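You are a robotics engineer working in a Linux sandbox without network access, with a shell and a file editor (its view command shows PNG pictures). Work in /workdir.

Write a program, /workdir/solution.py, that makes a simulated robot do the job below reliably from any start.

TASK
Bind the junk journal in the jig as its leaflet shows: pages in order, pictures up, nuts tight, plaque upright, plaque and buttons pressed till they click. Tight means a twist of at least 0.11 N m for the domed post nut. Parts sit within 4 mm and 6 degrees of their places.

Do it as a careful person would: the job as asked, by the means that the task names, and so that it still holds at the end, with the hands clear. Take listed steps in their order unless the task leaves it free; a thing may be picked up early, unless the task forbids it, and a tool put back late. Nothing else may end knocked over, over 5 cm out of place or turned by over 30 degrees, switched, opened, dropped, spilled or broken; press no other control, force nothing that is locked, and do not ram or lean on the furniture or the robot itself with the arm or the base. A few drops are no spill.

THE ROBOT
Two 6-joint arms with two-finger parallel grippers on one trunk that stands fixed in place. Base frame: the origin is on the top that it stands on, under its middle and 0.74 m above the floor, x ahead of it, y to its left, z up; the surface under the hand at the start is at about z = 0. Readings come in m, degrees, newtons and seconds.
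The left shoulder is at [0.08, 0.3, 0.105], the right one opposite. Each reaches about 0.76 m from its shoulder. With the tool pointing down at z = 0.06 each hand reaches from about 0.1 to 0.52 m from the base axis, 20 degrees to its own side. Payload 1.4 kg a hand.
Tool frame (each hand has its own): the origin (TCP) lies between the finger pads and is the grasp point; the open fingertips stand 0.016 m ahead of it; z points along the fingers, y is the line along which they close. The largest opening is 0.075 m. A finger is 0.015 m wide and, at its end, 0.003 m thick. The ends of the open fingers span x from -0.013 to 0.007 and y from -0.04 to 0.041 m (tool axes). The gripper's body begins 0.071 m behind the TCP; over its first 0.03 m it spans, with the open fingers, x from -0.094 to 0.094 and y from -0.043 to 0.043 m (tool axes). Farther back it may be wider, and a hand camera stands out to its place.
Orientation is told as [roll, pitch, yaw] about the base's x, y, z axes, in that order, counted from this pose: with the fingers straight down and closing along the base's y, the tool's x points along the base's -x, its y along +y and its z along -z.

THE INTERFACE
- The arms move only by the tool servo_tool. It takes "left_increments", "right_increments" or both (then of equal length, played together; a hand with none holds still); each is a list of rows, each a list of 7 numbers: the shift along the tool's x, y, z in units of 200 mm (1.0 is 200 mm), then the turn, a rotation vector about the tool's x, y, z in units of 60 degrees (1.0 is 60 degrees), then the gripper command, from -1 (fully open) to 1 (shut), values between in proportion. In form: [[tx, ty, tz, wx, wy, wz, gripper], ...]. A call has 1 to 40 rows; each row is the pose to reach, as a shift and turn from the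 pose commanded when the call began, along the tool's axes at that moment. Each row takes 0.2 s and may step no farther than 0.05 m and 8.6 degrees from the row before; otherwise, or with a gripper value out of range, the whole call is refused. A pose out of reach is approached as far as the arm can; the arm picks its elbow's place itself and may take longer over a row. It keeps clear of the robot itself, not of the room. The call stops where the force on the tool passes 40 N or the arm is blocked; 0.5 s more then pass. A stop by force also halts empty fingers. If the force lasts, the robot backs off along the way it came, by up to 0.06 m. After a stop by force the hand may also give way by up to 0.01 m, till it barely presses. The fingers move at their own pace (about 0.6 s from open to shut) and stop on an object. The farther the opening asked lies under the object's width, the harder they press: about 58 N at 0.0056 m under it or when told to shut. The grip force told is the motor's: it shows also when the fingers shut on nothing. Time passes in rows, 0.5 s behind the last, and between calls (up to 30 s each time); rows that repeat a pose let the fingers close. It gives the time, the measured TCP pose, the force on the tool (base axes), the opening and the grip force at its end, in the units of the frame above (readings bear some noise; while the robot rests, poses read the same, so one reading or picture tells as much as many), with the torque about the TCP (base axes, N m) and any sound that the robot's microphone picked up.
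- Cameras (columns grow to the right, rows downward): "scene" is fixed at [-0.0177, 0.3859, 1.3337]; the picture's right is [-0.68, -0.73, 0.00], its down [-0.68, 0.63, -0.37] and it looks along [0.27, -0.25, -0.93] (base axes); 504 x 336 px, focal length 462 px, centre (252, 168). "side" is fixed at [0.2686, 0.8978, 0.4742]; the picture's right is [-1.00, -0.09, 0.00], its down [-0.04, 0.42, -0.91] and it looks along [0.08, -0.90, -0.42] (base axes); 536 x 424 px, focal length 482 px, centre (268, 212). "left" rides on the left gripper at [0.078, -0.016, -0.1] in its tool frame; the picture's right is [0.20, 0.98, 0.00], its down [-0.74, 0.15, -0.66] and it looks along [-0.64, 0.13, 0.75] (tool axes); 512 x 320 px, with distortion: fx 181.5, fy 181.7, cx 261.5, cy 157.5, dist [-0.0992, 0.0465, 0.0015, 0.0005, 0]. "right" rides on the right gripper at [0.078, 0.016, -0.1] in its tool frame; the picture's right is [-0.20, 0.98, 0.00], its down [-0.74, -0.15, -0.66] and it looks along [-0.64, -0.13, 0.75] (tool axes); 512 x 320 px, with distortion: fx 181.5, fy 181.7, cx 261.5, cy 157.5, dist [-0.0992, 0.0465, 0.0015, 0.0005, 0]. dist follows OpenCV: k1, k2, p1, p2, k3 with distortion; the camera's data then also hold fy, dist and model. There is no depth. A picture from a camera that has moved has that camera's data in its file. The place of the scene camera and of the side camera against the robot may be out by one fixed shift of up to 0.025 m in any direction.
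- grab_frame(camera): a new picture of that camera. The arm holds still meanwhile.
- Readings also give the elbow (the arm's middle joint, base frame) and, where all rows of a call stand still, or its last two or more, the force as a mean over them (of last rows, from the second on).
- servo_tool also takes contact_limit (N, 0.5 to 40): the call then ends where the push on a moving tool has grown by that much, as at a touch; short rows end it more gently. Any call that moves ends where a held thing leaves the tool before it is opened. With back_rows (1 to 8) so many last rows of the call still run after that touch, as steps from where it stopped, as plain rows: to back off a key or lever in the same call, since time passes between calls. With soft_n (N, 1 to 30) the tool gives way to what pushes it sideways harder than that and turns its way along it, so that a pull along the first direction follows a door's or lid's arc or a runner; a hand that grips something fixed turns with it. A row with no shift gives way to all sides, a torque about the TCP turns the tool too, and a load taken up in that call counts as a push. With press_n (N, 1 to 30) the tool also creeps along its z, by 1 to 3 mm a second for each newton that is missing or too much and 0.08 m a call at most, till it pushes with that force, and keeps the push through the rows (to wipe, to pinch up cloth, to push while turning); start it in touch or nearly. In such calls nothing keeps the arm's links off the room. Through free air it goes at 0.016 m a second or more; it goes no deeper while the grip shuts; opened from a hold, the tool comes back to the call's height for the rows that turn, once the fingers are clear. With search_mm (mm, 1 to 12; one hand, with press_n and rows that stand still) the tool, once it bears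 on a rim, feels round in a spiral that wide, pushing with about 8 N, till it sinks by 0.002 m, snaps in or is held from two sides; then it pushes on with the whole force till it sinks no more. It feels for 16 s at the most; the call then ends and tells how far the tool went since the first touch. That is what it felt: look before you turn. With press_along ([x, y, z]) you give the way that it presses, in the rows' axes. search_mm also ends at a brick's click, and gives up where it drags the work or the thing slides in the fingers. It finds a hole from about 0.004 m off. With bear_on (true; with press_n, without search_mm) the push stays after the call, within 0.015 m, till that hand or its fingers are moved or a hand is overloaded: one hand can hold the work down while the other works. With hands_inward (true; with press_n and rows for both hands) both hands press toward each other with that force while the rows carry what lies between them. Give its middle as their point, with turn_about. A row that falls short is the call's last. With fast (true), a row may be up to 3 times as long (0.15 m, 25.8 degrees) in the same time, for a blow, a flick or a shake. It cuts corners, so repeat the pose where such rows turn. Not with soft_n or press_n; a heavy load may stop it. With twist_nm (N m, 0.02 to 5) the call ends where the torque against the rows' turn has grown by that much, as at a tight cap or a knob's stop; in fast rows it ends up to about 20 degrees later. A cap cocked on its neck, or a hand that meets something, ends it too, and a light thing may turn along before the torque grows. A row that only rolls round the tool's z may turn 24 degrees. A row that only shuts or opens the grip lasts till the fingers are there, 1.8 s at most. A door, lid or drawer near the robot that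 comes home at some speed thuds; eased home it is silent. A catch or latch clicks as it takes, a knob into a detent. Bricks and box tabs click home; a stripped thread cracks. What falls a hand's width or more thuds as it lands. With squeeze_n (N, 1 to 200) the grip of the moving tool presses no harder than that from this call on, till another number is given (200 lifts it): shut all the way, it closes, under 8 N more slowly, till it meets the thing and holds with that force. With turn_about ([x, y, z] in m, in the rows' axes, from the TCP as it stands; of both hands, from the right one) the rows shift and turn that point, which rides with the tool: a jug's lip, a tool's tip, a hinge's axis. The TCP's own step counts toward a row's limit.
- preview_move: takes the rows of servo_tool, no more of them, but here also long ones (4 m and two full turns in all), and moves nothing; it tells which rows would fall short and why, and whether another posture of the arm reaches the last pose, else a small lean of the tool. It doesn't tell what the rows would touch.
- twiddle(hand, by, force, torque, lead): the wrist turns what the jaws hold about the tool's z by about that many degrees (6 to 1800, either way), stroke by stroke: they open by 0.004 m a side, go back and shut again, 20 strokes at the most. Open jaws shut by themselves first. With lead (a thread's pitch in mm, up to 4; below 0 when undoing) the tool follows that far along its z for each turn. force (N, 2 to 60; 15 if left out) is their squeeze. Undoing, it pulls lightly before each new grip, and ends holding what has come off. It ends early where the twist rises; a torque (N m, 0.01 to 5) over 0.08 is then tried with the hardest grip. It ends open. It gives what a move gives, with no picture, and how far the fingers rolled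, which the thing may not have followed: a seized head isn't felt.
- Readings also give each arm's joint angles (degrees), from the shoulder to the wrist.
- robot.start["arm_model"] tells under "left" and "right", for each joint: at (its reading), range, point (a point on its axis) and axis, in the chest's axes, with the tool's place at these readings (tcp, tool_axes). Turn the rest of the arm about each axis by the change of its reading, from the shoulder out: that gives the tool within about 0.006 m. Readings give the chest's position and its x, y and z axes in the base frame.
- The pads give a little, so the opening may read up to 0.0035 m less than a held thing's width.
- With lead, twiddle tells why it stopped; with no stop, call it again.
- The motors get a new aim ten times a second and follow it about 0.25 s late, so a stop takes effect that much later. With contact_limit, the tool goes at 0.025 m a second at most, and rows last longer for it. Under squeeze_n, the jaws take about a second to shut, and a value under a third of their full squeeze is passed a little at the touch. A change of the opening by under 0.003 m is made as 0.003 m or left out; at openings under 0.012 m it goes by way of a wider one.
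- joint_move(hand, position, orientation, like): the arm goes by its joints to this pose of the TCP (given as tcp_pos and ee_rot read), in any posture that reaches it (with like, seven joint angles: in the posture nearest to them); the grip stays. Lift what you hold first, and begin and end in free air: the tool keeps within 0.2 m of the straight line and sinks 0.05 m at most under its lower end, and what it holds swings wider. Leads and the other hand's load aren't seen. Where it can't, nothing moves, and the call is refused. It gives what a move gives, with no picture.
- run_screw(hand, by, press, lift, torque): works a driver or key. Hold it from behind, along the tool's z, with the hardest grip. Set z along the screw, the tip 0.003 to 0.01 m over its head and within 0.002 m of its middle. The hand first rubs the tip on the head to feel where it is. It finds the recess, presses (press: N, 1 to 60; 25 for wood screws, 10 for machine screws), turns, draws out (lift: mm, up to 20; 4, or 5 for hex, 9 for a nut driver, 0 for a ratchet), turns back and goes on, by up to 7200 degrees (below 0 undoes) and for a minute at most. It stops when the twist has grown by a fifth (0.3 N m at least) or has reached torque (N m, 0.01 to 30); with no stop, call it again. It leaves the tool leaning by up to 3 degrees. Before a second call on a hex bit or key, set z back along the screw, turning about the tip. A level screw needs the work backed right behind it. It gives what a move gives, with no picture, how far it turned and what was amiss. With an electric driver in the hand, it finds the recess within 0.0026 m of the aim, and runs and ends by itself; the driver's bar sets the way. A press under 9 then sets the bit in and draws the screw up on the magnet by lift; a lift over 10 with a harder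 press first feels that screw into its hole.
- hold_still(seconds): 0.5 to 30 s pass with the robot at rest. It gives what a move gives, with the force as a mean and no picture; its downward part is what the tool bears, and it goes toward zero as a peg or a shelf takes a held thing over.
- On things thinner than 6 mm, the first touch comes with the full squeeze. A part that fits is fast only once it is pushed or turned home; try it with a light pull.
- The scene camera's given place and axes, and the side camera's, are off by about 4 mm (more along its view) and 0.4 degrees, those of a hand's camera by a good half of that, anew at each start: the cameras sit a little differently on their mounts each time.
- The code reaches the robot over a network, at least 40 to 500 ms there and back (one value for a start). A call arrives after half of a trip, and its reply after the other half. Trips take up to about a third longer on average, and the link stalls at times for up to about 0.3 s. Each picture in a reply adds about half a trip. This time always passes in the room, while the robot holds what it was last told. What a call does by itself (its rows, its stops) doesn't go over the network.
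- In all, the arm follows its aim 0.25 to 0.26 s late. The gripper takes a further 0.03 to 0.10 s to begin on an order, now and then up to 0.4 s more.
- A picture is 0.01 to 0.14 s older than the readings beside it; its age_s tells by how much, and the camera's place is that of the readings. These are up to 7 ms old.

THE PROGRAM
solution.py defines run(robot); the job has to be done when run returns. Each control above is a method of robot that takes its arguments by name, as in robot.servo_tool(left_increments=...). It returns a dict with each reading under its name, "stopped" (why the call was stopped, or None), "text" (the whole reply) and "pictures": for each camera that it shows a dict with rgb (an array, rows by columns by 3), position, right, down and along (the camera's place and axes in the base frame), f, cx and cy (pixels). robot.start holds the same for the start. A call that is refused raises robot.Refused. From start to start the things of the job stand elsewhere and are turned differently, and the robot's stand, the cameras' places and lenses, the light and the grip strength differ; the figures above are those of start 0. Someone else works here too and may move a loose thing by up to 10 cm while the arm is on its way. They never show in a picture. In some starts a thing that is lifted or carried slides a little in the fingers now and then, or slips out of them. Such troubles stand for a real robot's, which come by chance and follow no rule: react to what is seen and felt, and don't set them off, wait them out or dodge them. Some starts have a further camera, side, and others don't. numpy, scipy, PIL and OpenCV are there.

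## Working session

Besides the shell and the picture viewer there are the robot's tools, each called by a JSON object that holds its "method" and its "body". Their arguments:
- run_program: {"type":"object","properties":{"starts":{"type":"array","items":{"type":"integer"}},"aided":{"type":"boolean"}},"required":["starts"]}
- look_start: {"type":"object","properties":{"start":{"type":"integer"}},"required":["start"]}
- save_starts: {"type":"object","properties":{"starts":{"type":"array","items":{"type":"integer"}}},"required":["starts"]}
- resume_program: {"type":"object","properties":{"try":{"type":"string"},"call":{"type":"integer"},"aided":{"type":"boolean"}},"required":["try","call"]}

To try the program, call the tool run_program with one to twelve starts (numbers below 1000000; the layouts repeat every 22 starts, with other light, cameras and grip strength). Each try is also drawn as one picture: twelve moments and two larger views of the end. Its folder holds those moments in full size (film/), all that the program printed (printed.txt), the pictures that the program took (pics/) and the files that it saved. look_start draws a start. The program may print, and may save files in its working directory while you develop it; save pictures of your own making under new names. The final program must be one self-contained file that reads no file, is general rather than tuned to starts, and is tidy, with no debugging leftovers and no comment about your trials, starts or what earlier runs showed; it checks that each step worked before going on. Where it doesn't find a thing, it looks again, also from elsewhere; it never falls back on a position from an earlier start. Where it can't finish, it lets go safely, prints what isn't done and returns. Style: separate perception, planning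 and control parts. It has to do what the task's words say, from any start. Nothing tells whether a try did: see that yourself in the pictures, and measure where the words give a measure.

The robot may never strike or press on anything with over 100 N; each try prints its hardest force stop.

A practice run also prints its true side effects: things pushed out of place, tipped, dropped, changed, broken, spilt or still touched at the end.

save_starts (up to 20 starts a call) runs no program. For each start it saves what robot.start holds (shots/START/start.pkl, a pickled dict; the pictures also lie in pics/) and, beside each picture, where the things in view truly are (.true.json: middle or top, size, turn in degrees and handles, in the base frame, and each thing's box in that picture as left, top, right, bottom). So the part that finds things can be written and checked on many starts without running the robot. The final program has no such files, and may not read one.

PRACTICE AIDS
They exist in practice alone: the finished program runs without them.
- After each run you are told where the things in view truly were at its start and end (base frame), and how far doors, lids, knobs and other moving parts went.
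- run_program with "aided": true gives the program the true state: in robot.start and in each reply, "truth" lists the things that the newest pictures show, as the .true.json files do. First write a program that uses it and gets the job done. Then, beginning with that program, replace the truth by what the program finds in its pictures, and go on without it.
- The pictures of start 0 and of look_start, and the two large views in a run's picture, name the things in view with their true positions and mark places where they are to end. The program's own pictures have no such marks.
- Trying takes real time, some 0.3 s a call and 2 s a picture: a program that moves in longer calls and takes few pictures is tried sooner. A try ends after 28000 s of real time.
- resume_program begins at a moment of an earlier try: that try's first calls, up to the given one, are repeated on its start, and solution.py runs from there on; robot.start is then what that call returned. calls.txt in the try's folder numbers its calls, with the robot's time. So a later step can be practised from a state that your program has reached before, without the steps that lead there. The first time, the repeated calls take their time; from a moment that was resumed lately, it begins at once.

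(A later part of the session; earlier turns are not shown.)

```bash
cd /workdir; sed -n '1,78p;175,344p' src/c_things_small.py
```

```text
# =============================================================================
# Perception: the small parts, and all that is known of the bench
# =============================================================================

SEARCH_AREA = np.array([[-0.26, 0.215], [-0.22, 0.345]])
TRAY_SIZE = np.array([0.24, 0.15, 0.008])
CLAMP_SIZE = np.array([0.21, 0.022, 0.004])
TRAY_SEATS = [("strip", (0.045, 0.045, 0.016)), ("washer", (0.085, -0.035, 0.017)), ("washer", (0.04, -0.035, 0.017))]
PART_SIZES = {"strip": (0.142, 0.022, 0.004), "washer": (0.018, 0.018, 0.002), "nut": (0.02, 0.02, 0.0175),
              "button": (0.02, 0.02, 0.007), "plaque": (0.024, 0.052, 0.008)}
LOOKS = {"strip": "strip", "washer": "brass", "nut": "brass", "button": "button", "plaque": "plaque"}
PART_MATCH = 0.17
PART_COUNTS = {"strip": 1, "brass": 4, "button": 2, "plaque": 1}

# How dark the plaque's face is, by the millimetre, as it looks when upright.
GREETINGS = np.array([[float(c) for c in row] for row in """
10000000000000000000000000000000000000000000011
10000000000000000000000000000000000000000000011
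10000112110000000000000000111000000000000000011
10001234321000000000000111232100000000000000001
10012354432110000000111233343100100111111100001
10013553332222222222222576443222221233222211001
10014642123555555545655797664466643566656531001
10014653235677888789875786676688966888878741001
10013665556655798679864686676788866889878842001
10012478755543576456643565565666654799766631001
10001368633321233223322233333333322477533211001
10001466421110111111110111111111111465211100001
10001243210000000000000000000000001232100000001
10000111100000000000000000000000000111000000001
10000000000000000000000000000000000000000000001
10000000000000000000000000000000000000000000001
11000000000000000000000000000000000000000001111
""".split()], np.float32)[::-1, ::-1]


class Part(NamedTuple):
    """A small part and the pose of the middle of its underside."""
    kind: str
    T: np.ndarray


class Hint(NamedTuple):
    """Something on the table that looks like a part: what it looks like, how much so, and how good the view was."""
    look: str
    strength: float
    T: np.ndarray
    quality: float


def part_shape(kind):
    size = PART_SIZES[kind]
    middle = size[2] / 2 * Z
    if kind == "strip":
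        return [Block(middle, size, (80, 55, 48))] + [Round((x, 0, size[2]), 0.0057, 2e-5, UNKNOWN) for x in POSTS[:, 0]]
    if kind == "washer":
        return [Round(middle, size[0], size[2], (150, 120, 50), by_hue=True), Round(2 * middle, 0.0058, 2e-5, UNKNOWN)]
    if kind == "nut":
        return [Round(z * Z, diameter, height, (160, 115, 45), by_hue=True)
                for z, diameter, height in ((0.009, 0.02, 0.009), (0.00225, 0.013, 0.0045), (0.0148, 0.0085, 0.0026))]
    if kind == "button":
        return [Round(middle, size[0], size[2], (25, 100, 105), by_hue=True)]
    return [Block(middle, size, (75, 45, 35), (215, 205, 185))]


def part_middle(part):
    return apply(part.T, PART_SIZES[part.kind][2] / 2 * Z)


def tilt_of(T):
    """Degrees by which the z axis is off the vertical."""
    return float(np.degrees(np.arccos(np.clip(T[2, 2], -1, 1))))


def tray_shape():
    return [Block(TRAY_SIZE[2] / 2 * Z, TRAY_SIZE, (205, 145, 85), by_hue=True)]



def word_match(view, face):
    """How well the plaque's word is seen on the x-y plane of `face`, leaving out all that a plain stripe would show too."""
    def detail(image):
        image = image - image.mean(-1, keepdims=True)
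        return image - image.mean(-2, keepdims=True)

    light = cv2.GaussianBlur(tones(view.plan(face, (0.0101, 0.0261), 0.001)[0])[..., 0], (0, 0), 0.7)
    seen, word = detail(np.lib.stride_tricks.sliding_window_view(light, GREETINGS.shape)), -detail(GREETINGS)
    return float(((seen * word).sum((-1, -2)) / norm(word) / np.sqrt((seen ** 2 + 1e-4).sum((-1, -2)))).max())


def read_plaque(view, face):
    """How well the word is seen, in thresholds, and the pose of the face turned so that the word reads right."""
    match, face = max(((word_match(view, face @ flat_pose((0, 0, 0), yaw)), face @ flat_pose((0, 0, 0), yaw)) for yaw in (0, 180)),
                      key=lambda found: found[0])
    return match / 0.6, face


def view_quality(view, bench, points):
    """How well the view shows these points near the table: 0 if hidden, 1 from 0.3 m straight above."""
    clear = cast(view.eye, points.reshape(-1, 3), bench.solids(), UNKNOWN)[1].reshape(points.shape[:-1]) > 1.0
    distance = np.linalg.norm(points - view.eye, axis=-1)
    return (clear & view.shows(points)) * 0.3 * (view.eye[2] - points[..., 2]) ** 2 / distance ** 3


def spot_parts(view, bench, on_journal=False, step=0.0015):
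    """Hints of brass, of buttons and of the plaque on the table round the jig, or else on the journal."""
    base, area = (stack_top(bench.laid), np.outer(JIG_SIZE[:2], (-0.5, 0.5))) if on_journal else (0.0, SEARCH_AREA)
    image, _, points = view.plan(bench.jig @ pose((*area.mean(1), base + 0.01)), np.ptp(area, axis=1) / 2, step)
    valid = view_quality(view, bench, points) > 0.3
    if not valid.any():
        return []
    light, warmth, green = np.moveaxis(tones(image), -1, 0)
    found = {"brass": blobs((green - 0.05 * warmth) * (warmth > 0), valid, points, step, 0.06),
             "button": blobs(green - warmth, valid, points, step, 0.35),
             "plaque": [read_plaque(view, face) for face in lettering(light, valid, points, step)]}
    if on_journal:
        found["brass"] += blobs(-light, valid, points, step, 0.15)
    hints = []
    for look, places in found.items():
        for strength, T in (place for place in places if place[0] > 1):
            ray = view.eye - T[:3, 3]
            raised = shifted(T, ray / ray[2] * (bench.ground(T[:3, 3]) - base))
            hints.append(Hint(look, strength, raised, float(view_quality(view, bench, T[None, :3, 3])[0])))
    return hints


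def spot_strip(view, near):
    """Hints of the strip on the table round a point."""
    fit = find_on_table(view, part_shape("strip"), [(middle - 0.14, middle + 0.14) for middle in near[:2]], range(0, 180, 6), 6)
    return [Hint("strip", 1 + fit.match, level(fit.T, 0.008), 9.0)] if fit and fit.match > PART_MATCH else []


def resting(bench, kind, T):
    """The pose in which a part rests upright with its middle over T, or leans on an edge there."""
    size, foot = np.array(PART_SIZES[kind]), np.array(list(itertools.product(np.linspace(-1, 1, 9), repeat=2)))
    if size[0] == size[1]:
        foot = foot[np.linalg.norm(foot, axis=1) <= 1]
    foot = np.c_[foot * (0.005 if kind == "nut" else size[:2] / 2 - 0.0015), np.zeros(len(foot))]
    heights = bench.ground(apply(level(T, T[2, 3]), foot))
    if kind == "nut" or np.ptp(heights) == 0:
        return level(T, heights.max())
    height, *slope = linprog([1, 0, 0], -np.c_[np.ones(len(foot)), foot[:, :2]], -heights, bounds=[(0, 1), (-1, 1), (-1, 1)]).x
    R = rotation(np.cross(Z, [-slope[0], -slope[1], 1]) * np.sinc(np.arctan(norm(slope)) / np.pi) ** -1 / norm([*slope, 1]))
    return level(T, height + size[2] / 2) @ pose(R=R) @ pose(-size[2] / 2 * Z)


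def stances(bench, kind, T):
    """The poses that a part may have if its middle is over T."""
    for seat in bench.tray_parts():
        if seat.kind == kind and norm((seat.T - T)[:2, 3]) < 0.008:
            return [level(T, seat.T[2, 3])]
    upright = resting(bench, kind, T)
    if kind != "nut":
        return [upright]
    lying = [flat_pose(0.01 * Z, yaw) @ pose(R=turn(Y, 90)) @ pose(-0.009 * Z) for yaw in range(0, 360, 30)]
    return [upright] + [level(T, float(bench.ground(T[:3, 3]))) @ side for side in lying]


def surroundings(bench):
    return [*bench.solids(), (bench.tray, tray_shape())]


def refit_part(view, bench, part, shift, rise, tilt, yaw, tries=300):
    """Fits a lying part, given the doubts about its place, its height, its tilt and its yaw."""
    middle = PART_SIZES[part.kind][2] / 2 * Z
    yaw = 0 if PART_SIZES[part.kind][0] == PART_SIZES[part.kind][1] and tilt_of(part.T) < 1 else yaw
    loose = freedoms((shift, shift, rise), (tilt, tilt, yaw), part.T[:3, :3].T, middle)
    return Fit([view], part_shape(part.kind), part.T, loose, surroundings(bench), TABLE).search(tries, pixels=2.5)


def find_tray(view, bench):
    x, y = bench.jig[:2, 3]
    return find_on_table(view, tray_shape(), ((x - 0.15, x + 0.15), (y + 0.13, y + 0.28)), range(-42, 55, 6), 8)


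def has_hole(view, washer):
    """Whether the middle of a round brass part is darker and less yellow than its rim, as it is on a washer."""
    face = washer @ pose(PART_SIZES["washer"][2] * Z)
    image, _, points = view.plan(face, (0.008, 0.008), 0.0005)
    radius = np.linalg.norm(points - face[:3, 3], axis=-1)
    light, _, green = tones(image)[radius < 0.002].mean(0) - np.median(tones(image)[np.abs(radius - 0.0065) < 0.001], axis=0)
    return light < 0 and green < -0.065


def knurl_evidence(view, nut):
    """Above 0 where the stripes that a nut shows when it lies on its side run along the axis of this pose."""
    middle = part_middle(Part("nut", nut))
    facing = unit(view.eye - middle)
    across = unit(np.cross(nut[:3, 2], facing))
    image, _, points = view.plan(pose(middle, np.stack([across, np.cross(facing, across), facing], 1)), (0.008, 0.008), 0.0005)
    a, b = (slope[np.linalg.norm(points - middle, axis=-1) < 0.007] for slope in np.gradient(tones(image)[..., 0]))
    weight = 1 / (np.hypot(a, b) + 0.02)
    return float(weight @ (a * a - b * b) / (weight @ (a * a + b * b) + 1e-9)) - 0.33


def locate_lying(view, bench, kind, T):
    """The best fit of a part of that kind whose middle is near T."""
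    fits = []
    for stance in stances(bench, kind, T):
        leans = kind != "nut" and (tilt_of(stance) > 1 or stance[2, 3] > LINING)
        fits.append(refit_part(view, bench, Part(kind, stance), 0.003, 0.002 if leans else 0.0005, 6 * leans, 8))
    return max(fits, key=lambda fit: fit.match + (0.25 * knurl_evidence(view, fit.T) if tilt_of(fit.T) > 70 else 0))


def identify(view, bench, kind, T):
    """The part of that kind which the view shows near T, or None."""
    fit = locate_lying(view, bench, kind, T)
    show(fit, "lying_" + kind, round(tilt_of(fit.T)), fit.T[:3, 3] * 1e3)  #DBG
    part = Part(kind, fit.T)
    if fit.match < PART_MATCH:
        return None
    if LOOKS[kind] == "brass":
        washer = fit if kind == "washer" else locate_lying(view, bench, "washer", T)
        return part if (washer.match > PART_MATCH and has_hole(view, washer.T)) == (kind == "washer") else None
    if kind == "plaque":
        face = pose(PART_SIZES[kind][2] * Z)
        strength, top = read_plaque(view, part.T @ face)
        return Part(kind, top @ inverse(face)) if strength > 1.2 else None
    return part


def find_on_journal(view, bench, kind):
    """A part of that kind which has fallen on the journal, or None."""
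    fixed = np.array([*apply(bench.jig, POSTS), *(part.T[:3, 3] for part in bench.mounted if part.kind != "strip")])
    hints = [hint for hint in spot_parts(view, bench, on_journal=True)
             if hint.look == LOOKS[kind] and np.linalg.norm((fixed - hint.T[:3, 3])[:, :2], axis=1).min() > 0.011]
    fits = [locate_lying(view, bench, kind, hint.T) for hint in hints]
    for fit in fits: show(fit, "stray_" + kind, round(tilt_of(fit.T)), (fit.T - bench.jig)[:3, 3] * 1e3)  #DBG
    best = int(np.argmax([fit.match for fit in fits] + [PART_MATCH + 0.08]))
    return identify(view, bench, kind, hints[best].T) if best < len(fits) else None


def is_home(view, bench, part):
    """Whether the view shows the part on its seat."""
    jig = locate_jig(view, bench, around=[(part.T, part_shape(part.kind))])
    if jig.match > GOOD_MATCH - 0.08:
        view.T = bench.jig @ inverse(jig.T) @ view.T
    fit = refit_part(view, bench, part, 0.001, 0.0007, 0, 1.5)
    show(fit, "home_" + part.kind)  #DBG
    return fit.match > PART_MATCH - 0.02


def locate_in_hand(view, bench, part, tool, slip=0.0015):
    """Fits a held part, which may lie otherwise between the pads than thought, or have slid."""
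    middle = PART_SIZES[part.kind][2] / 2 * Z
    loose = freedoms((slip + 0.0005, 0.0015, slip / 2), (0.5, 1200 * slip, 0 if part.kind in ("nut", "washer", "button") else 0.7),
                     part.T[:3, :3].T @ tool[:3, :3], middle)
    return Fit([view], part_shape(part.kind), part.T, loose, surroundings(bench)).search(600, pixels=2.5)
```

```bash
cd /workdir && ls src && cp -r src /tmp/src_039 && wc -l src/*.py
```

```text
a_geometry.py
b_vision.py
c_things.py
c_things_small.py
d_planning.py
e_plans.py
e_plans_small.py
f_control.py
g_task.py
h_sheets.py
i_parts.py
z_run.py
   297 src/a_geometry.py
   415 src/b_vision.py
   148 src/c_things.py
   344 src/c_things_small.py
   176 src/d_planning.py
   333 src/e_plans.py
   346 src/e_plans_small.py
   258 src/f_control.py
   109 src/g_task.py
   270 src/h_sheets.py
   346 src/i_parts.py
    23 src/z_run.py
  3065 total
```

```bash
cd /workdir && cat src/i_parts.py
```

```text
# =============================================================================
# The job: strip, washers, nuts, plaque and buttons
# =============================================================================


class Lookout:
    """Finds the small parts, also when they have been moved or dropped."""

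    def __init__(self, place):
        self.place, self.bench, self.looks, self.searched = place, place.bench, 0, False

    def look(self, sight):
        def look():
            self.looks += 1
            postures = {hand: arm.q for hand, arm in self.place.arms.items()}
            hand, q = best_lookout(self.place.rig.models, self.bench, postures, sight, self.looks)
            arm = self.place.arms[hand]
            if arm.width > 0:
                arm.grip(0.0)
            self.place.travel(arm, q)
            return arm, arm.look()

        return persist(look, times=3)

    def find_tray(self):
        points = apply(self.bench.jig, [0.2 * Y, *itertools.product((-0.18, 0, 0.18), (0.1, 0.31), (0,))])
        for _ in range(4):
            _, view = self.look(Sight(points, Z, 20, (0.27, 0.35)))
            fit = find_tray(view, self.bench)
            show(fit, "tray")  #DBG
            if fit is not None and fit.match > GOOD_MATCH:
                self.bench.tray = level(fit.T)
                self.bench.take_in(view)
                for part in self.bench.tray_parts():
                    self.bench.expect(part)
                return
        raise Trouble("the tray was not found")

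    def search(self, kind):
        """Looks over all the table round the jig, for the sake of a part of that kind."""
        if kind in ("strip", "washer"):
            self.find_tray()
        self.searched, unseen = True, table_points(self.bench)
        enough = 0.015 * len(unseen)
        for _ in range(9):
            if len(unseen) < enough:
                break
            patch = next_patch(self.bench, unseen)
            _, view = self.look(Sight(patch, Z, 20, (0.25, 0.32)))
            self.bench.take_in(view)
            if kind == "strip":
                self.bench.hints += spot_strip(view, patch[0])
            show_view(view, "survey", len(unseen))  #DBG
            seen = np.all([view_quality(view, self.bench, unseen + 0.007 * d) > 0.4 for d in (X, Y, -X, -Y)], 0)
            unseen = unseen[~seen & (np.linalg.norm(unseen - patch[0], axis=1) > 0.02)]
        note("hints", [(h.look, round(float(h.strength), 1), (h.T - self.bench.jig)[:2, 3].round(3).tolist()) for h in self.bench.hints])  #DBG

    def inspect(self, kind, hint):
        """Looks closely at a hint, from a little away from the jig, and returns the part if it is one of that kind."""
        point = hint.T[:3, 3]
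        away = unit((point - self.bench.jig[:3, 3]) * [1, 1, 0] + 1e-6)
        _, view = self.look(Sight(point + 0.025 * np.array([0 * X, X, Y, -X, -Y]), Z + 0.1 * away, 12, (0.15, 0.22)))
        if kind != "strip":
            self.bench.forget(hint.look, point)
        self.bench.take_in(view)
        near = [new for new in self.bench.hints if new.look == hint.look and norm((new.T - hint.T)[:2, 3]) < 0.013]
        return identify(view, self.bench, kind, max(near, key=lambda new: new.strength, default=hint).T)

    def look_at_journal(self):
        """A picture of the journal from straight above, the camera's pose fixed by the jig."""
        arm, view = self.look(Sight(jig_points(self.bench), Z, 10, (0.17, 0.22)))
        fit = locate_jig(view, self.bench)
        if fit.match > GOOD_MATCH - 0.08:
            self.place.learn(arm, view, fit)
        return view

    def find(self, kind, lost=False):
        """The part of that kind to take next; one that was `lost` is first looked for on the journal."""
        for _ in range(2 * lost):
            part = find_on_journal(self.look_at_journal(), self.bench, kind)
            if part is not None:
                return part
        if kind == "nut" and not self.searched:
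            self.search(kind)
        for again in (True, True, False):
            tried = []
            while len(tried) < 5:
                hints = [hint for hint in self.bench.hints if hint.look == LOOKS[kind]
                         and all(norm((hint.T - old.T)[:2, 3]) > 0.013 for old in tried)]
                if not hints:
                    break
                tried.append(max(hints, key=lambda hint: hint.strength))
                part = self.inspect(kind, tried[-1])
                if part is not None:
                    return part
            if again:
                self.search(kind)
        raise Trouble(f"no {kind} was found")


class Piece:
    """Brings one small part home on the journal."""

    def __init__(self, place, lookout, kind, spot):
        self.place, self.lookout, self.bench, self.models = place, lookout, place.bench, place.rig.models
        self.kind, self.spot, self.seat = kind, spot, seat_of(place.bench, kind, spot)
        self.arm = self.hold = self.width = self.part = None
        self.failed, self.grasp, self.lost = [], None, False

    def mount(self):
        persist(self.bring, lambda: persist(self.recover, times=3), 8)
        self.bench.mounted.append(Part(self.kind, self.seat))

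    def bring(self):
        """Takes the part, setting it down for a better hold where that is needed, and puts it on its pin."""
        for _ in range(7):
            self.grasp = None
            self.part = self.lookout.find(self.kind, self.lost)
            self.lost = self.part.T[2, 3] > JIG_SIZE[2]
            grasp = plan_grasp(self.models, self.bench, self.part, self.seat, self.failed)
            if grasp is None:
                self.shove(self.part)
                continue
            self.pick(self.part, grasp)
            if grasp.final:
                self.fit_on()
                return self.leave_home()
            self.set_down()
        raise Trouble(f"no good hold on the {self.kind} was found")

    def recover(self):
        """After a trouble: leaves the part on the table, and takes the hand away."""
        if self.grasp is None:
            return
        self.failed.append(self.grasp.hold)
        if self.hold is not None and self.arm.holding:
            self.arm.glide(shifted(self.arm.tool, 0.02 * Z), free=False)
            self.set_down()
        else:
            self.let_go()
            self.place.back_off(self.arm)

    def take_on(self, grasp, room):
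        """Gives the part to the hand of that grasp, and opens its fingers by `room` more than the grasp is wide."""
        self.grasp, self.arm, self.width = grasp, self.place.arms[grasp.hold.hand], grasp.width
        self.arm.grip(grasp.width + room)

    def taken(self, hold):
        self.hold, self.arm.load, self.lost = hold, part_balls(self.kind, inverse(hold)), True

    def let_go(self, room=FINGER_ROOM):
        self.arm.grip(self.width + room)
        self.hold, self.arm.load = None, NO_BALLS

    def shove(self, part):
        """Pushes a part that can't be grasped where it lies into the open, with shut fingers."""
        hold, way = plan_shove(self.models, self.bench, part, self.failed)
        self.take_on(Grasp(hold, 0.0, False), 0.0)
        arm, behind = self.arm, part.T @ hold.T
        note("shove", arm.hand, behind[:3, 2].round(2), behind[:3, 1].round(2), way)  #DBG
        self.place.make_way(arm, [backed(behind, 0.03), behind, shifted(behind, way)])
        self.place.travel(arm, arm.model.joints(backed(behind, 0.03)))
        arm.glide(backed(behind, 0.012))
        arm.glide(behind, behind, step=0.003, free=False)
        show_view(arm.look(), "behind_" + self.kind, arm.shortfall * 1e3, arm.reply[arm.hand + "_wrist_force"])  #DBG
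        with suppress(Stop):
            arm.glide(shifted(behind, way), step=0.002, free=False)
        self.bench.forget(LOOKS[self.kind], part_middle(part))
        self.bench.expect(Part(self.kind, shifted(part.T, (arm.tool - behind)[:3, 3] * [1, 1, 0] - 0.004 * unit(way))))
        show_view(arm.look(), "shoved_" + self.kind, arm.shortfall * 1e3, arm.reply[arm.hand + "_wrist_force"])  #DBG
        clear = shifted(arm.tool, 0.003 * (Z - unit(way)))
        arm.glide(clear, backed(clear, 0.03), free=False)

    def pick(self, part, grasp):
        self.take_on(grasp, FINGER_ROOM)
        arm, bench, hold = self.arm, self.bench, grasp.hold.T
        note("grasp", self.kind, arm.hand, grasp.final, "tip", apply(hold, FINGER_REACH * Z) * 1e3, "tool z", (part.T @ hold)[:3, 2].round(2))  #DBG
        self.place.make_way(arm, [backed(part.T @ hold, APPROACH), part.T @ hold])
        self.place.travel(arm, arm.model.joints(backed(part.T @ hold, APPROACH)))
        view = arm.look(fine=True)
        if view_quality(view, bench, part_middle(part) + 0.007 * np.array([X, Y, -X, -Y])).min() > 0:
            fit = likelier(refit_part(view, bench, part, 0.0025, 0.0003, 0, 2), refit_part(view, bench, part, 0.007, 0.0003, 0, 4, 900))
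            show(fit, "ready_" + self.kind)  #DBG
            if fit.match < PART_MATCH or apart(fit.T, part.T)[0] > 0.011:
                raise Trouble(f"the {self.kind} isn't where it was")
            part = Part(self.kind, fit.T)
        arm.glide(backed(part.T @ hold, 0.02))
        arm.glide(part.T @ hold, step=0.004, free=False)
        part = Part(self.kind, shifted(part.T, self.touch_down(part.T @ hold) * Z))
        show_view(arm.look(), "at_" + self.kind, (arm.tool - part.T @ hold)[:3, 3] * 1e3)  #DBG
        held = inverse(arm.tool) @ part.T
        arm.grip(0.0)
        note("gripped", arm.opening, arm.reply[arm.hand + "_gripper_force"])  #DBG
        if not arm.holding or abs(arm.opening + 0.001 - grasp.width) > 0.004:
            raise Trouble(f"the fingers missed the {self.kind}")
        held[1, 3] = inverse(hold)[1, 3]
        self.taken(inverse(held))
        bench.forget(LOOKS[self.kind], part_middle(part))
        arm.glide(backed(arm.tool, 0.012), step=0.004, free=False)
        arm.withdraw(APPROACH - 0.012)

    def touch_down(self, tool):
        """Feels with the fingertips for the ground just under them, and returns how much higher it is than thought."""
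        arm = self.arm
        tips = placed(tool, fine_hand_balls(arm.hand, arm.width))
        gap = (tips[:, 2] - tips[:, 3] - self.bench.ground(tips[:, :3])).min()
        if gap > 0.004:
            return 0.0
        for beyond in (0.0035, 0.006):
            arm.glide(shifted(tool, -(gap + beyond) * Z), step=0.003, free=False)
            if arm.shortfall[2] < -0.002:
                break
        rise = float(np.clip((arm.tool - tool)[2, 3] + gap, -0.004, 0.003))
        note("touch", "gap", gap * 1e3, "rise", rise * 1e3, "short", arm.shortfall * 1e3)  #DBG
        arm.glide(shifted(tool, (rise - 0.0015 * (gap < 0.001)) * Z), step=0.003, free=False)
        return rise

    def set_down(self):
        arm = self.arm
        T = plan_set_down(self.models, self.bench, self.part, Grasp(Hold(arm.hand, self.hold), self.width, False), self.seat)
        tool = T @ self.hold
        self.place.make_way(arm, [backed(tool, APPROACH), tool])
        self.place.travel(arm, arm.model.joints(backed(tool, APPROACH)))
        arm.glide(backed(tool, 0.015))
        arm.glide(shifted(tool, -0.002 * Z), step=0.004, free=False)
        show_view(arm.look(), "down_" + self.kind, arm.shortfall * 1e3)  #DBG
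        self.let_go()
        self.bench.expect(Part(self.kind, T))
        self.lost = False
        arm.withdraw(APPROACH)

    def fit_on(self):
        """Puts the held part on its pin, and presses or screws it home if it is one that snaps or has a thread."""
        arm = self.arm
        seat = best_seat(arm.model, self.bench, self.kind, self.seat, self.hold, self.width)[0]
        snaps = self.kind in SNAPPING
        on_top = shifted(seat, (STUD_HEIGHT if snaps else POST_TOP - seat[2, 3]) * Z)
        self.place.make_way(arm, [shifted(on_top, HOVER * Z) @ self.hold, seat @ self.hold])
        self.place.travel(arm, arm.model.joints(shifted(on_top, HOVER * Z) @ self.hold))
        for side in (1, -1, 1):
            self.sight()
            self.place.rig.sounds.clear()
            if self.thread(on_top, side) and (not snaps or self.snap()):
                return self.screw_down(seat) if self.kind == "nut" else None
            arm.glide(shifted(arm.tool, 0.008 * Z), shifted(on_top, HOVER * Z) @ self.hold, step=0.005, free=False)
            arm.get_in_step()
        raise Trouble(f"the {self.kind} doesn't go on")

    def leave_home(self):
        """Lets the part go, and checks by sight that it is on its seat."""
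        self.let_go(0.008)
        with suppress(Stop):
            self.arm.withdraw(APPROACH)
        looks = [lambda: self.arm.look(fine=True), *[self.lookout.look_at_journal] * 3]
        if not any(is_home(look(), self.bench, Part(self.kind, self.seat)) for look in looks):
            raise Trouble(f"the {self.kind} isn't on its seat")

    def sight(self):
        """Looks past the held part at the jig, and corrects both the arm's model and the hold."""
        arm, bench = self.arm, self.bench
        arm.check_load()
        view = arm.look(fine=True)
        carried = inverse(view.T) @ arm.tool
        fit = locate_jig(view, bench, around=[(arm.tool @ inverse(self.hold), part_shape(self.kind))])
        show(fit, "jig")  #DBG
        if fit.match > GOOD_MATCH - 0.08:
            self.place.learn(arm, view, fit)
        tool = view.T @ carried
        held = likelier(*(locate_in_hand(view, bench, Part(self.kind, tool @ inverse(self.hold)), tool, slip) for slip in (0.0015, 0.005)))
        T = held.T if held.match > PART_MATCH else held.guess
        middle = (inverse(tool) @ T @ self.grasp.hold.T)[1, 3]
        arm.model.learn_pinch(middle, held.support.sum() * (held.match > PART_MATCH))
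        show(held, "held_" + self.kind, "tilt", tilt_of(held.T), "mid", middle * 1e3, arm.model.pinch_middle * 1e3)  #DBG
        self.taken(inverse(shifted(T, (arm.model.pinch_middle - middle) * tool[:3, 1])) @ arm.tool)

    def land(self, T, depth, stir=()):
        """Lifts the part a little, takes it over the pose T and sends it that far below; returns its shift from T."""
        arm, below = self.arm, shifted(T, -depth * Z)
        here = arm.tool @ inverse(self.hold)
        lifted, above = shifted(here, max(T[2, 3] + 0.0035 - here[2, 3], 0) * Z), shifted(T, 0.0035 * Z)
        poses = [lifted, lifted, above, above, below, *(below @ motion for motion in stir)]
        arm.glide(*(each @ self.hold for each in poses), step=0.003, free=False)
        return (arm.tool @ inverse(self.hold) - T)[:3, 3]

    def thread(self, on_top, side):
        """Feels for the pin's top with the part held aside, then pecks about till the part sinks below that height."""
        depth, least, lowest = SINKING[self.kind]
        aside = 0.005 * side * unit((on_top @ self.hold)[:3, 1] * [1, 1, 0])
        rim = self.land(shifted(on_top, aside), 0.008)[2]
        note("rim", rim * 1e3, self.arm.reply[self.arm.hand + "_wrist_force"])  #DBG
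        if rim < -0.0078:
            return False
        on_top, aims, landings = shifted(on_top, max(rim, lowest) * Z), [], []
        while len(aims) < 12:
            aim = next_peck(aims, landings)
            stir = stirring(0.002, 1.2 * (self.kind == "strip")) if aims and self.kind in ("strip", "washer", "nut") else ()
            aims.append(aim)
            landings.append(aim + self.land(shifted(on_top, aim), depth, stir))
            note("peck", (aim * 1e3).round(1), (landings[-1] * 1e3).round(1), self.arm.reply[self.arm.hand + "_wrist_force"])  #DBG
            if landings[-1][2] < -least or self.place.rig.heard("snap", "click") or is_caught(aims, landings):
                return True
            on_top = shifted(on_top, max(landings[-1][2] - 0.0007, 0) * Z)
        return False

    def snap(self):
        """Presses harder and harder till the part is heard to snap in."""
        arm, rig = self.arm, self.place.rig
        rest, point = arm.q, apply(arm.tool, inverse(self.hold)[:3, 3])
        for force in (12, 19, 26, 32, 38):
            if not rig.heard("snap", "click"):
                arm.push(rest, point, force)
                note("pushed", force, ((arm.tool - arm.model.tool(rest))[:3, 3] * 1e3).round(1), arm.reply[arm.hand + "_wrist_force"], arm.reply[arm.hand + "_wrist_torque"], rig.sounds)  #DBG
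        arm.follow(np.linspace(arm.goal, rest, 3)[1:], free=False)
        return rig.heard("snap", "click")

    def screw_down(self, seat):
        """Turns the nut stroke by stroke till two strokes running end on the twist that it takes."""
        arm = self.arm
        angles = stroke_angles(arm.model, self.bench, seat, self.hold, self.width)
        start, turned, tight = (arm.tool @ inverse(self.hold))[2, 3] - seat[2, 3] - 0.0005, 0, 0

        def way(angles):
            height = start - min(THREAD_LEAD * turned / 360, 0.003)
            return arm.model.joints(shifted(seat @ pose(R=turns(2, angles)), height * Z) @ self.hold)

        def angle():
            return angles[np.argmin(effort(way(angles), arm.q))]

        while turned < 4000:
            if turned:
                arm.grip(self.width + 0.008)
                arm.get_in_step()
                with suppress(Stop):
                    arm.follow(way(np.arange(angle(), min(angle() + 48 if tight else 360, angles[0]) + 1, STROKE_STEP)), free=False)
                arm.grip(0.0)
                if not arm.holding:
                    raise Trouble("the nut has come off its post")
            first = angle()
            stroke = np.arange(first, angles[-1] - 1, -3)[:16] if tight else angles[angles <= first]
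            tight = tight + 1 if arm.twist(way(stroke), TIGHT) else 0
            turned += max(first - angle(), STROKE_STEP)
            note("stroke", turned, tight, angles[[0, -1]], ((arm.tool @ inverse(self.hold) - seat)[:3, 3] * 1e3).round(1), arm.reply[arm.hand + "_wrist_torque"])  #DBG
            if tight == 2:
                return
        self.let_go(0.008)
        raise Trouble("the nut doesn't get tight")
```

```bash
cd /workdir && ls runs/039_start95/f | sed -n '/^17[0-9]/,/^20[0-9]/p' | grep jpg | head -50; grep -n "washer" runs/039_start95/log.txt | head -40 | cut -c1-220
```

```text
170_held_cover.jpg
171_held_cover.jpg
172_laid.jpg
173_tray.jpg
174_lying_strip.jpg
175_ready_strip.jpg
176_at_strip.jpg
177_jig.jpg
178_held_strip.jpg
179_home_strip.jpg
180_lying_washer.jpg
181_ready_washer.jpg
182_at_washer.jpg
183_jig.jpg
184_held_washer.jpg
185_jig.jpg
186_held_washer.jpg
187_jig.jpg
188_held_washer.jpg
189_down_washer.jpg
190_lying_washer.jpg
191_ready_washer.jpg
192_at_washer.jpg
193_jig.jpg
194_held_washer.jpg
195_home_washer.jpg
196_home_washer.jpg
197_home_washer.jpg
198_home_washer.jpg
199_stray_washer.jpg
756:[673 1588s c75] #180 lying_washer match 0.49/40 d [-1.   2.1 -0. ] [0. 0. 0.] 0 [ 429.8 -141.6   17. ]
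757:[674 1593s c77] grasp washer right True tip [ 0.   0.  -2.5] tool z [ 0.  0. -1.]
759:[676 1595s c78] #181 ready_washer match 0.51/36 d [-0.5  0.9 -0. ] [0. 0. 0.]
762:[679 1600s c78] #182 at_washer [0.4246 1.1321 0.018 ]
769:[684 1611s c78] #184 held_washer match 0.45/30 d [-0.  -0.5  0.1] [-0.1 -0.   0. ] tilt 0.471 mid -0.184 -0.086
799:[699 1675s c79] #186 held_washer match 0.44/29 d [ 0.6  0.6 -0.1] [ 0.1  0.  -0. ] tilt 0.402 mid -0.754 -0.174
829:[714 1739s c80] #188 held_washer match 0.42/28 d [ 0.4  0.5 -0.1] [ 0.1  0.  -0. ] tilt 0.535 mid -1.029 -0.268
857:[728 1804s c81] AGAIN the washer doesn't go on 
862:[733 1818s c85] #189 down_washer [ 0.5219 -0.1582 -3.4662]
865:[738 1830s c87] #190 lying_washer match 0.36/34 d [-0.2 -4.   0. ] [0. 0. 0.] 0 [ 384.2 -133.8   17. ]
866:[739 1836s c89] grasp washer right True tip [ 0.   0.  -2.5] tool z [ 0.  0. -1.]
868:[741 1839s c90] #191 ready_washer match 0.45/36 d [ 1.  -2.1  0. ] [0. 0. 0.]
871:[744 1843s c90] #192 at_washer [ 0.7901 -0.071   0.9869]
878:[749 1853s c90] #194 held_washer match 0.40/31 d [ 1.9 -1.4  0.3] [-0.  -0.1  0. ] tilt 0.281 mid -0.262 -0.268
884:[754 1866s c90] #195 home_washer match 0.09/32 d [-0.  0. -0.] [0. 0. 0.]
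887:[757 1873s c91] #196 home_washer match 0.08/34 d [-0.  0.  0.] [0. 0. 0.]
890:[759 1876s c92] #197 home_washer match 0.09/34 d [0. 0. 0.] [0. 0. 0.]
893:[761 1879s c92] #198 home_washer match 0.09/34 d [-0.  -0.1 -0. ] [0. 0. 0.]
894:[761 1879s c92] AGAIN the washer isn't on its seat 
898:[766 1886s c94] #199 stray_washer match 0.03/28 d [ 0.  0. -0.] [-0. -0. -0.] 45 [-86.3 -15.9  38.7]
899:[766 1886s c94] #200 stray_washer match 0.17/35 d [-3.3  2.3  0.5] [-0.1 -0.4  0. ] 0 [-54.3  11.3  58.5]
900:[766 1886s c94] #201 stray_washer match 0.25/36 d [-1.4 -1.7  0.2] [ 0.4 -0.4  0. ] 1 [-50.9 -33.2  58.2]
901:[766 1886s c94] #202 stray_washer match 0.07/26 d [-0.3 -0.8  0. ] [0. 0. 0.] 0 [-63.  -80.4   0. ]
902:[766 1886s c94] #203 stray_washer match 0.15/32 d [-0.7  2.3  0.1] [-0.1 -0.1  0. ] 0 [-24.7  17.3  58.1]
903:[766 1886s c94] #204 stray_washer match 0.12/28 d [ 0.  -0.3  0. ] [0. 0. 0.] 0 [-15.5 -79.9   0. ]
904:[766 1886s c94] #205 stray_washer match 0.05/27 d [-0.  0.  0.] [0. 0. 0.] 0 [-3.8 81.6  0. ]
905:[766 1886s c94] #206 stray_washer match 0.27/35 d [ 1.7 -0.3  0. ] [0.1 0.  0. ] 0 [  1.7 -33.3  58. ]
906:[766 1886s c94] #207 stray_washer match 0.24/35 d [0.5 0.8 0. ] [ 0. -0.  0.] 0 [ 5.  15.8 58. ]
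907:[766 1886s c94] #208 stray_washer match 0.04/28 d [0.  0.2 0. ] [0. 0. 0.] 0 [15.9 81.8  0. ]
908:[766 1886s c94] #209 stray_washer match 0.26/35 d [1.9 1.1 0.1] [-0.1 -0.1  0. ] 0 [ 28.9 -31.9  58.1]
909:[766 1886s c94] #210 stray_washer match 0.18/36 d [-0.   2.   0.1] [-0.  0.  0.] 0 [27.  15.5 58.1]
910:[766 1886s c94] #211 stray_washer match 0.22/34 d [ 1.4 -2.1  0.1] [0.2 0.  0. ] 0 [49.4 -5.1 58.1]
911:[766 1886s c94] #212 stray_washer match 0.27/35 d [-1.7 -0.5 -0.2] [ 0.  -0.1  0. ] 0 [46.3 14.5 57.8]
912:[766 1886s c94] #213 stray_washer match 0.09/25 d [-0.   0.1  0. ] [ 0.  0. -0.] 55 [86.5  3.  36.9]
913:[766 1886s c94] #214 stray_washer match 0.12/35 d [ 0.7  0.2 -0.1] [-0.   0.1  0. ] 0 [-63.8  -8.8  57.9]
914:[766 1886s c94] #215 stray_washer match 0.17/35 d [ 0.5 -1.2  0.2] [0.1 0.  0. ] 17 [-64.   21.6  60.2]
915:[766 1886s c94] #216 stray_washer match 0.03/36 d [-0.  -0.1 -0. ] [-0.  0.  0.] 0 [-61.7  39.5  62. ]
916:[766 1886s c94] #217 stray_washer match 0.15/30 d [-0.  -1.4  1.8] [-0.  0.  0.] 45 [-46.5 -52.6  58.5]
917:[766 1886s c94] #218 stray_washer match 0.23/30 d [ 0.5 -1.8  2.3] [0.4 0.2 0. ] 45 [ -8.5 -53.2  58.6]
918:[766 1886s c94] #219 stray_washer match 0.19/32 d [-1.4  1.6  0. ] [-0.1 -0.1  0. ] 0 [-10.4  -8.9  58. ]
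```

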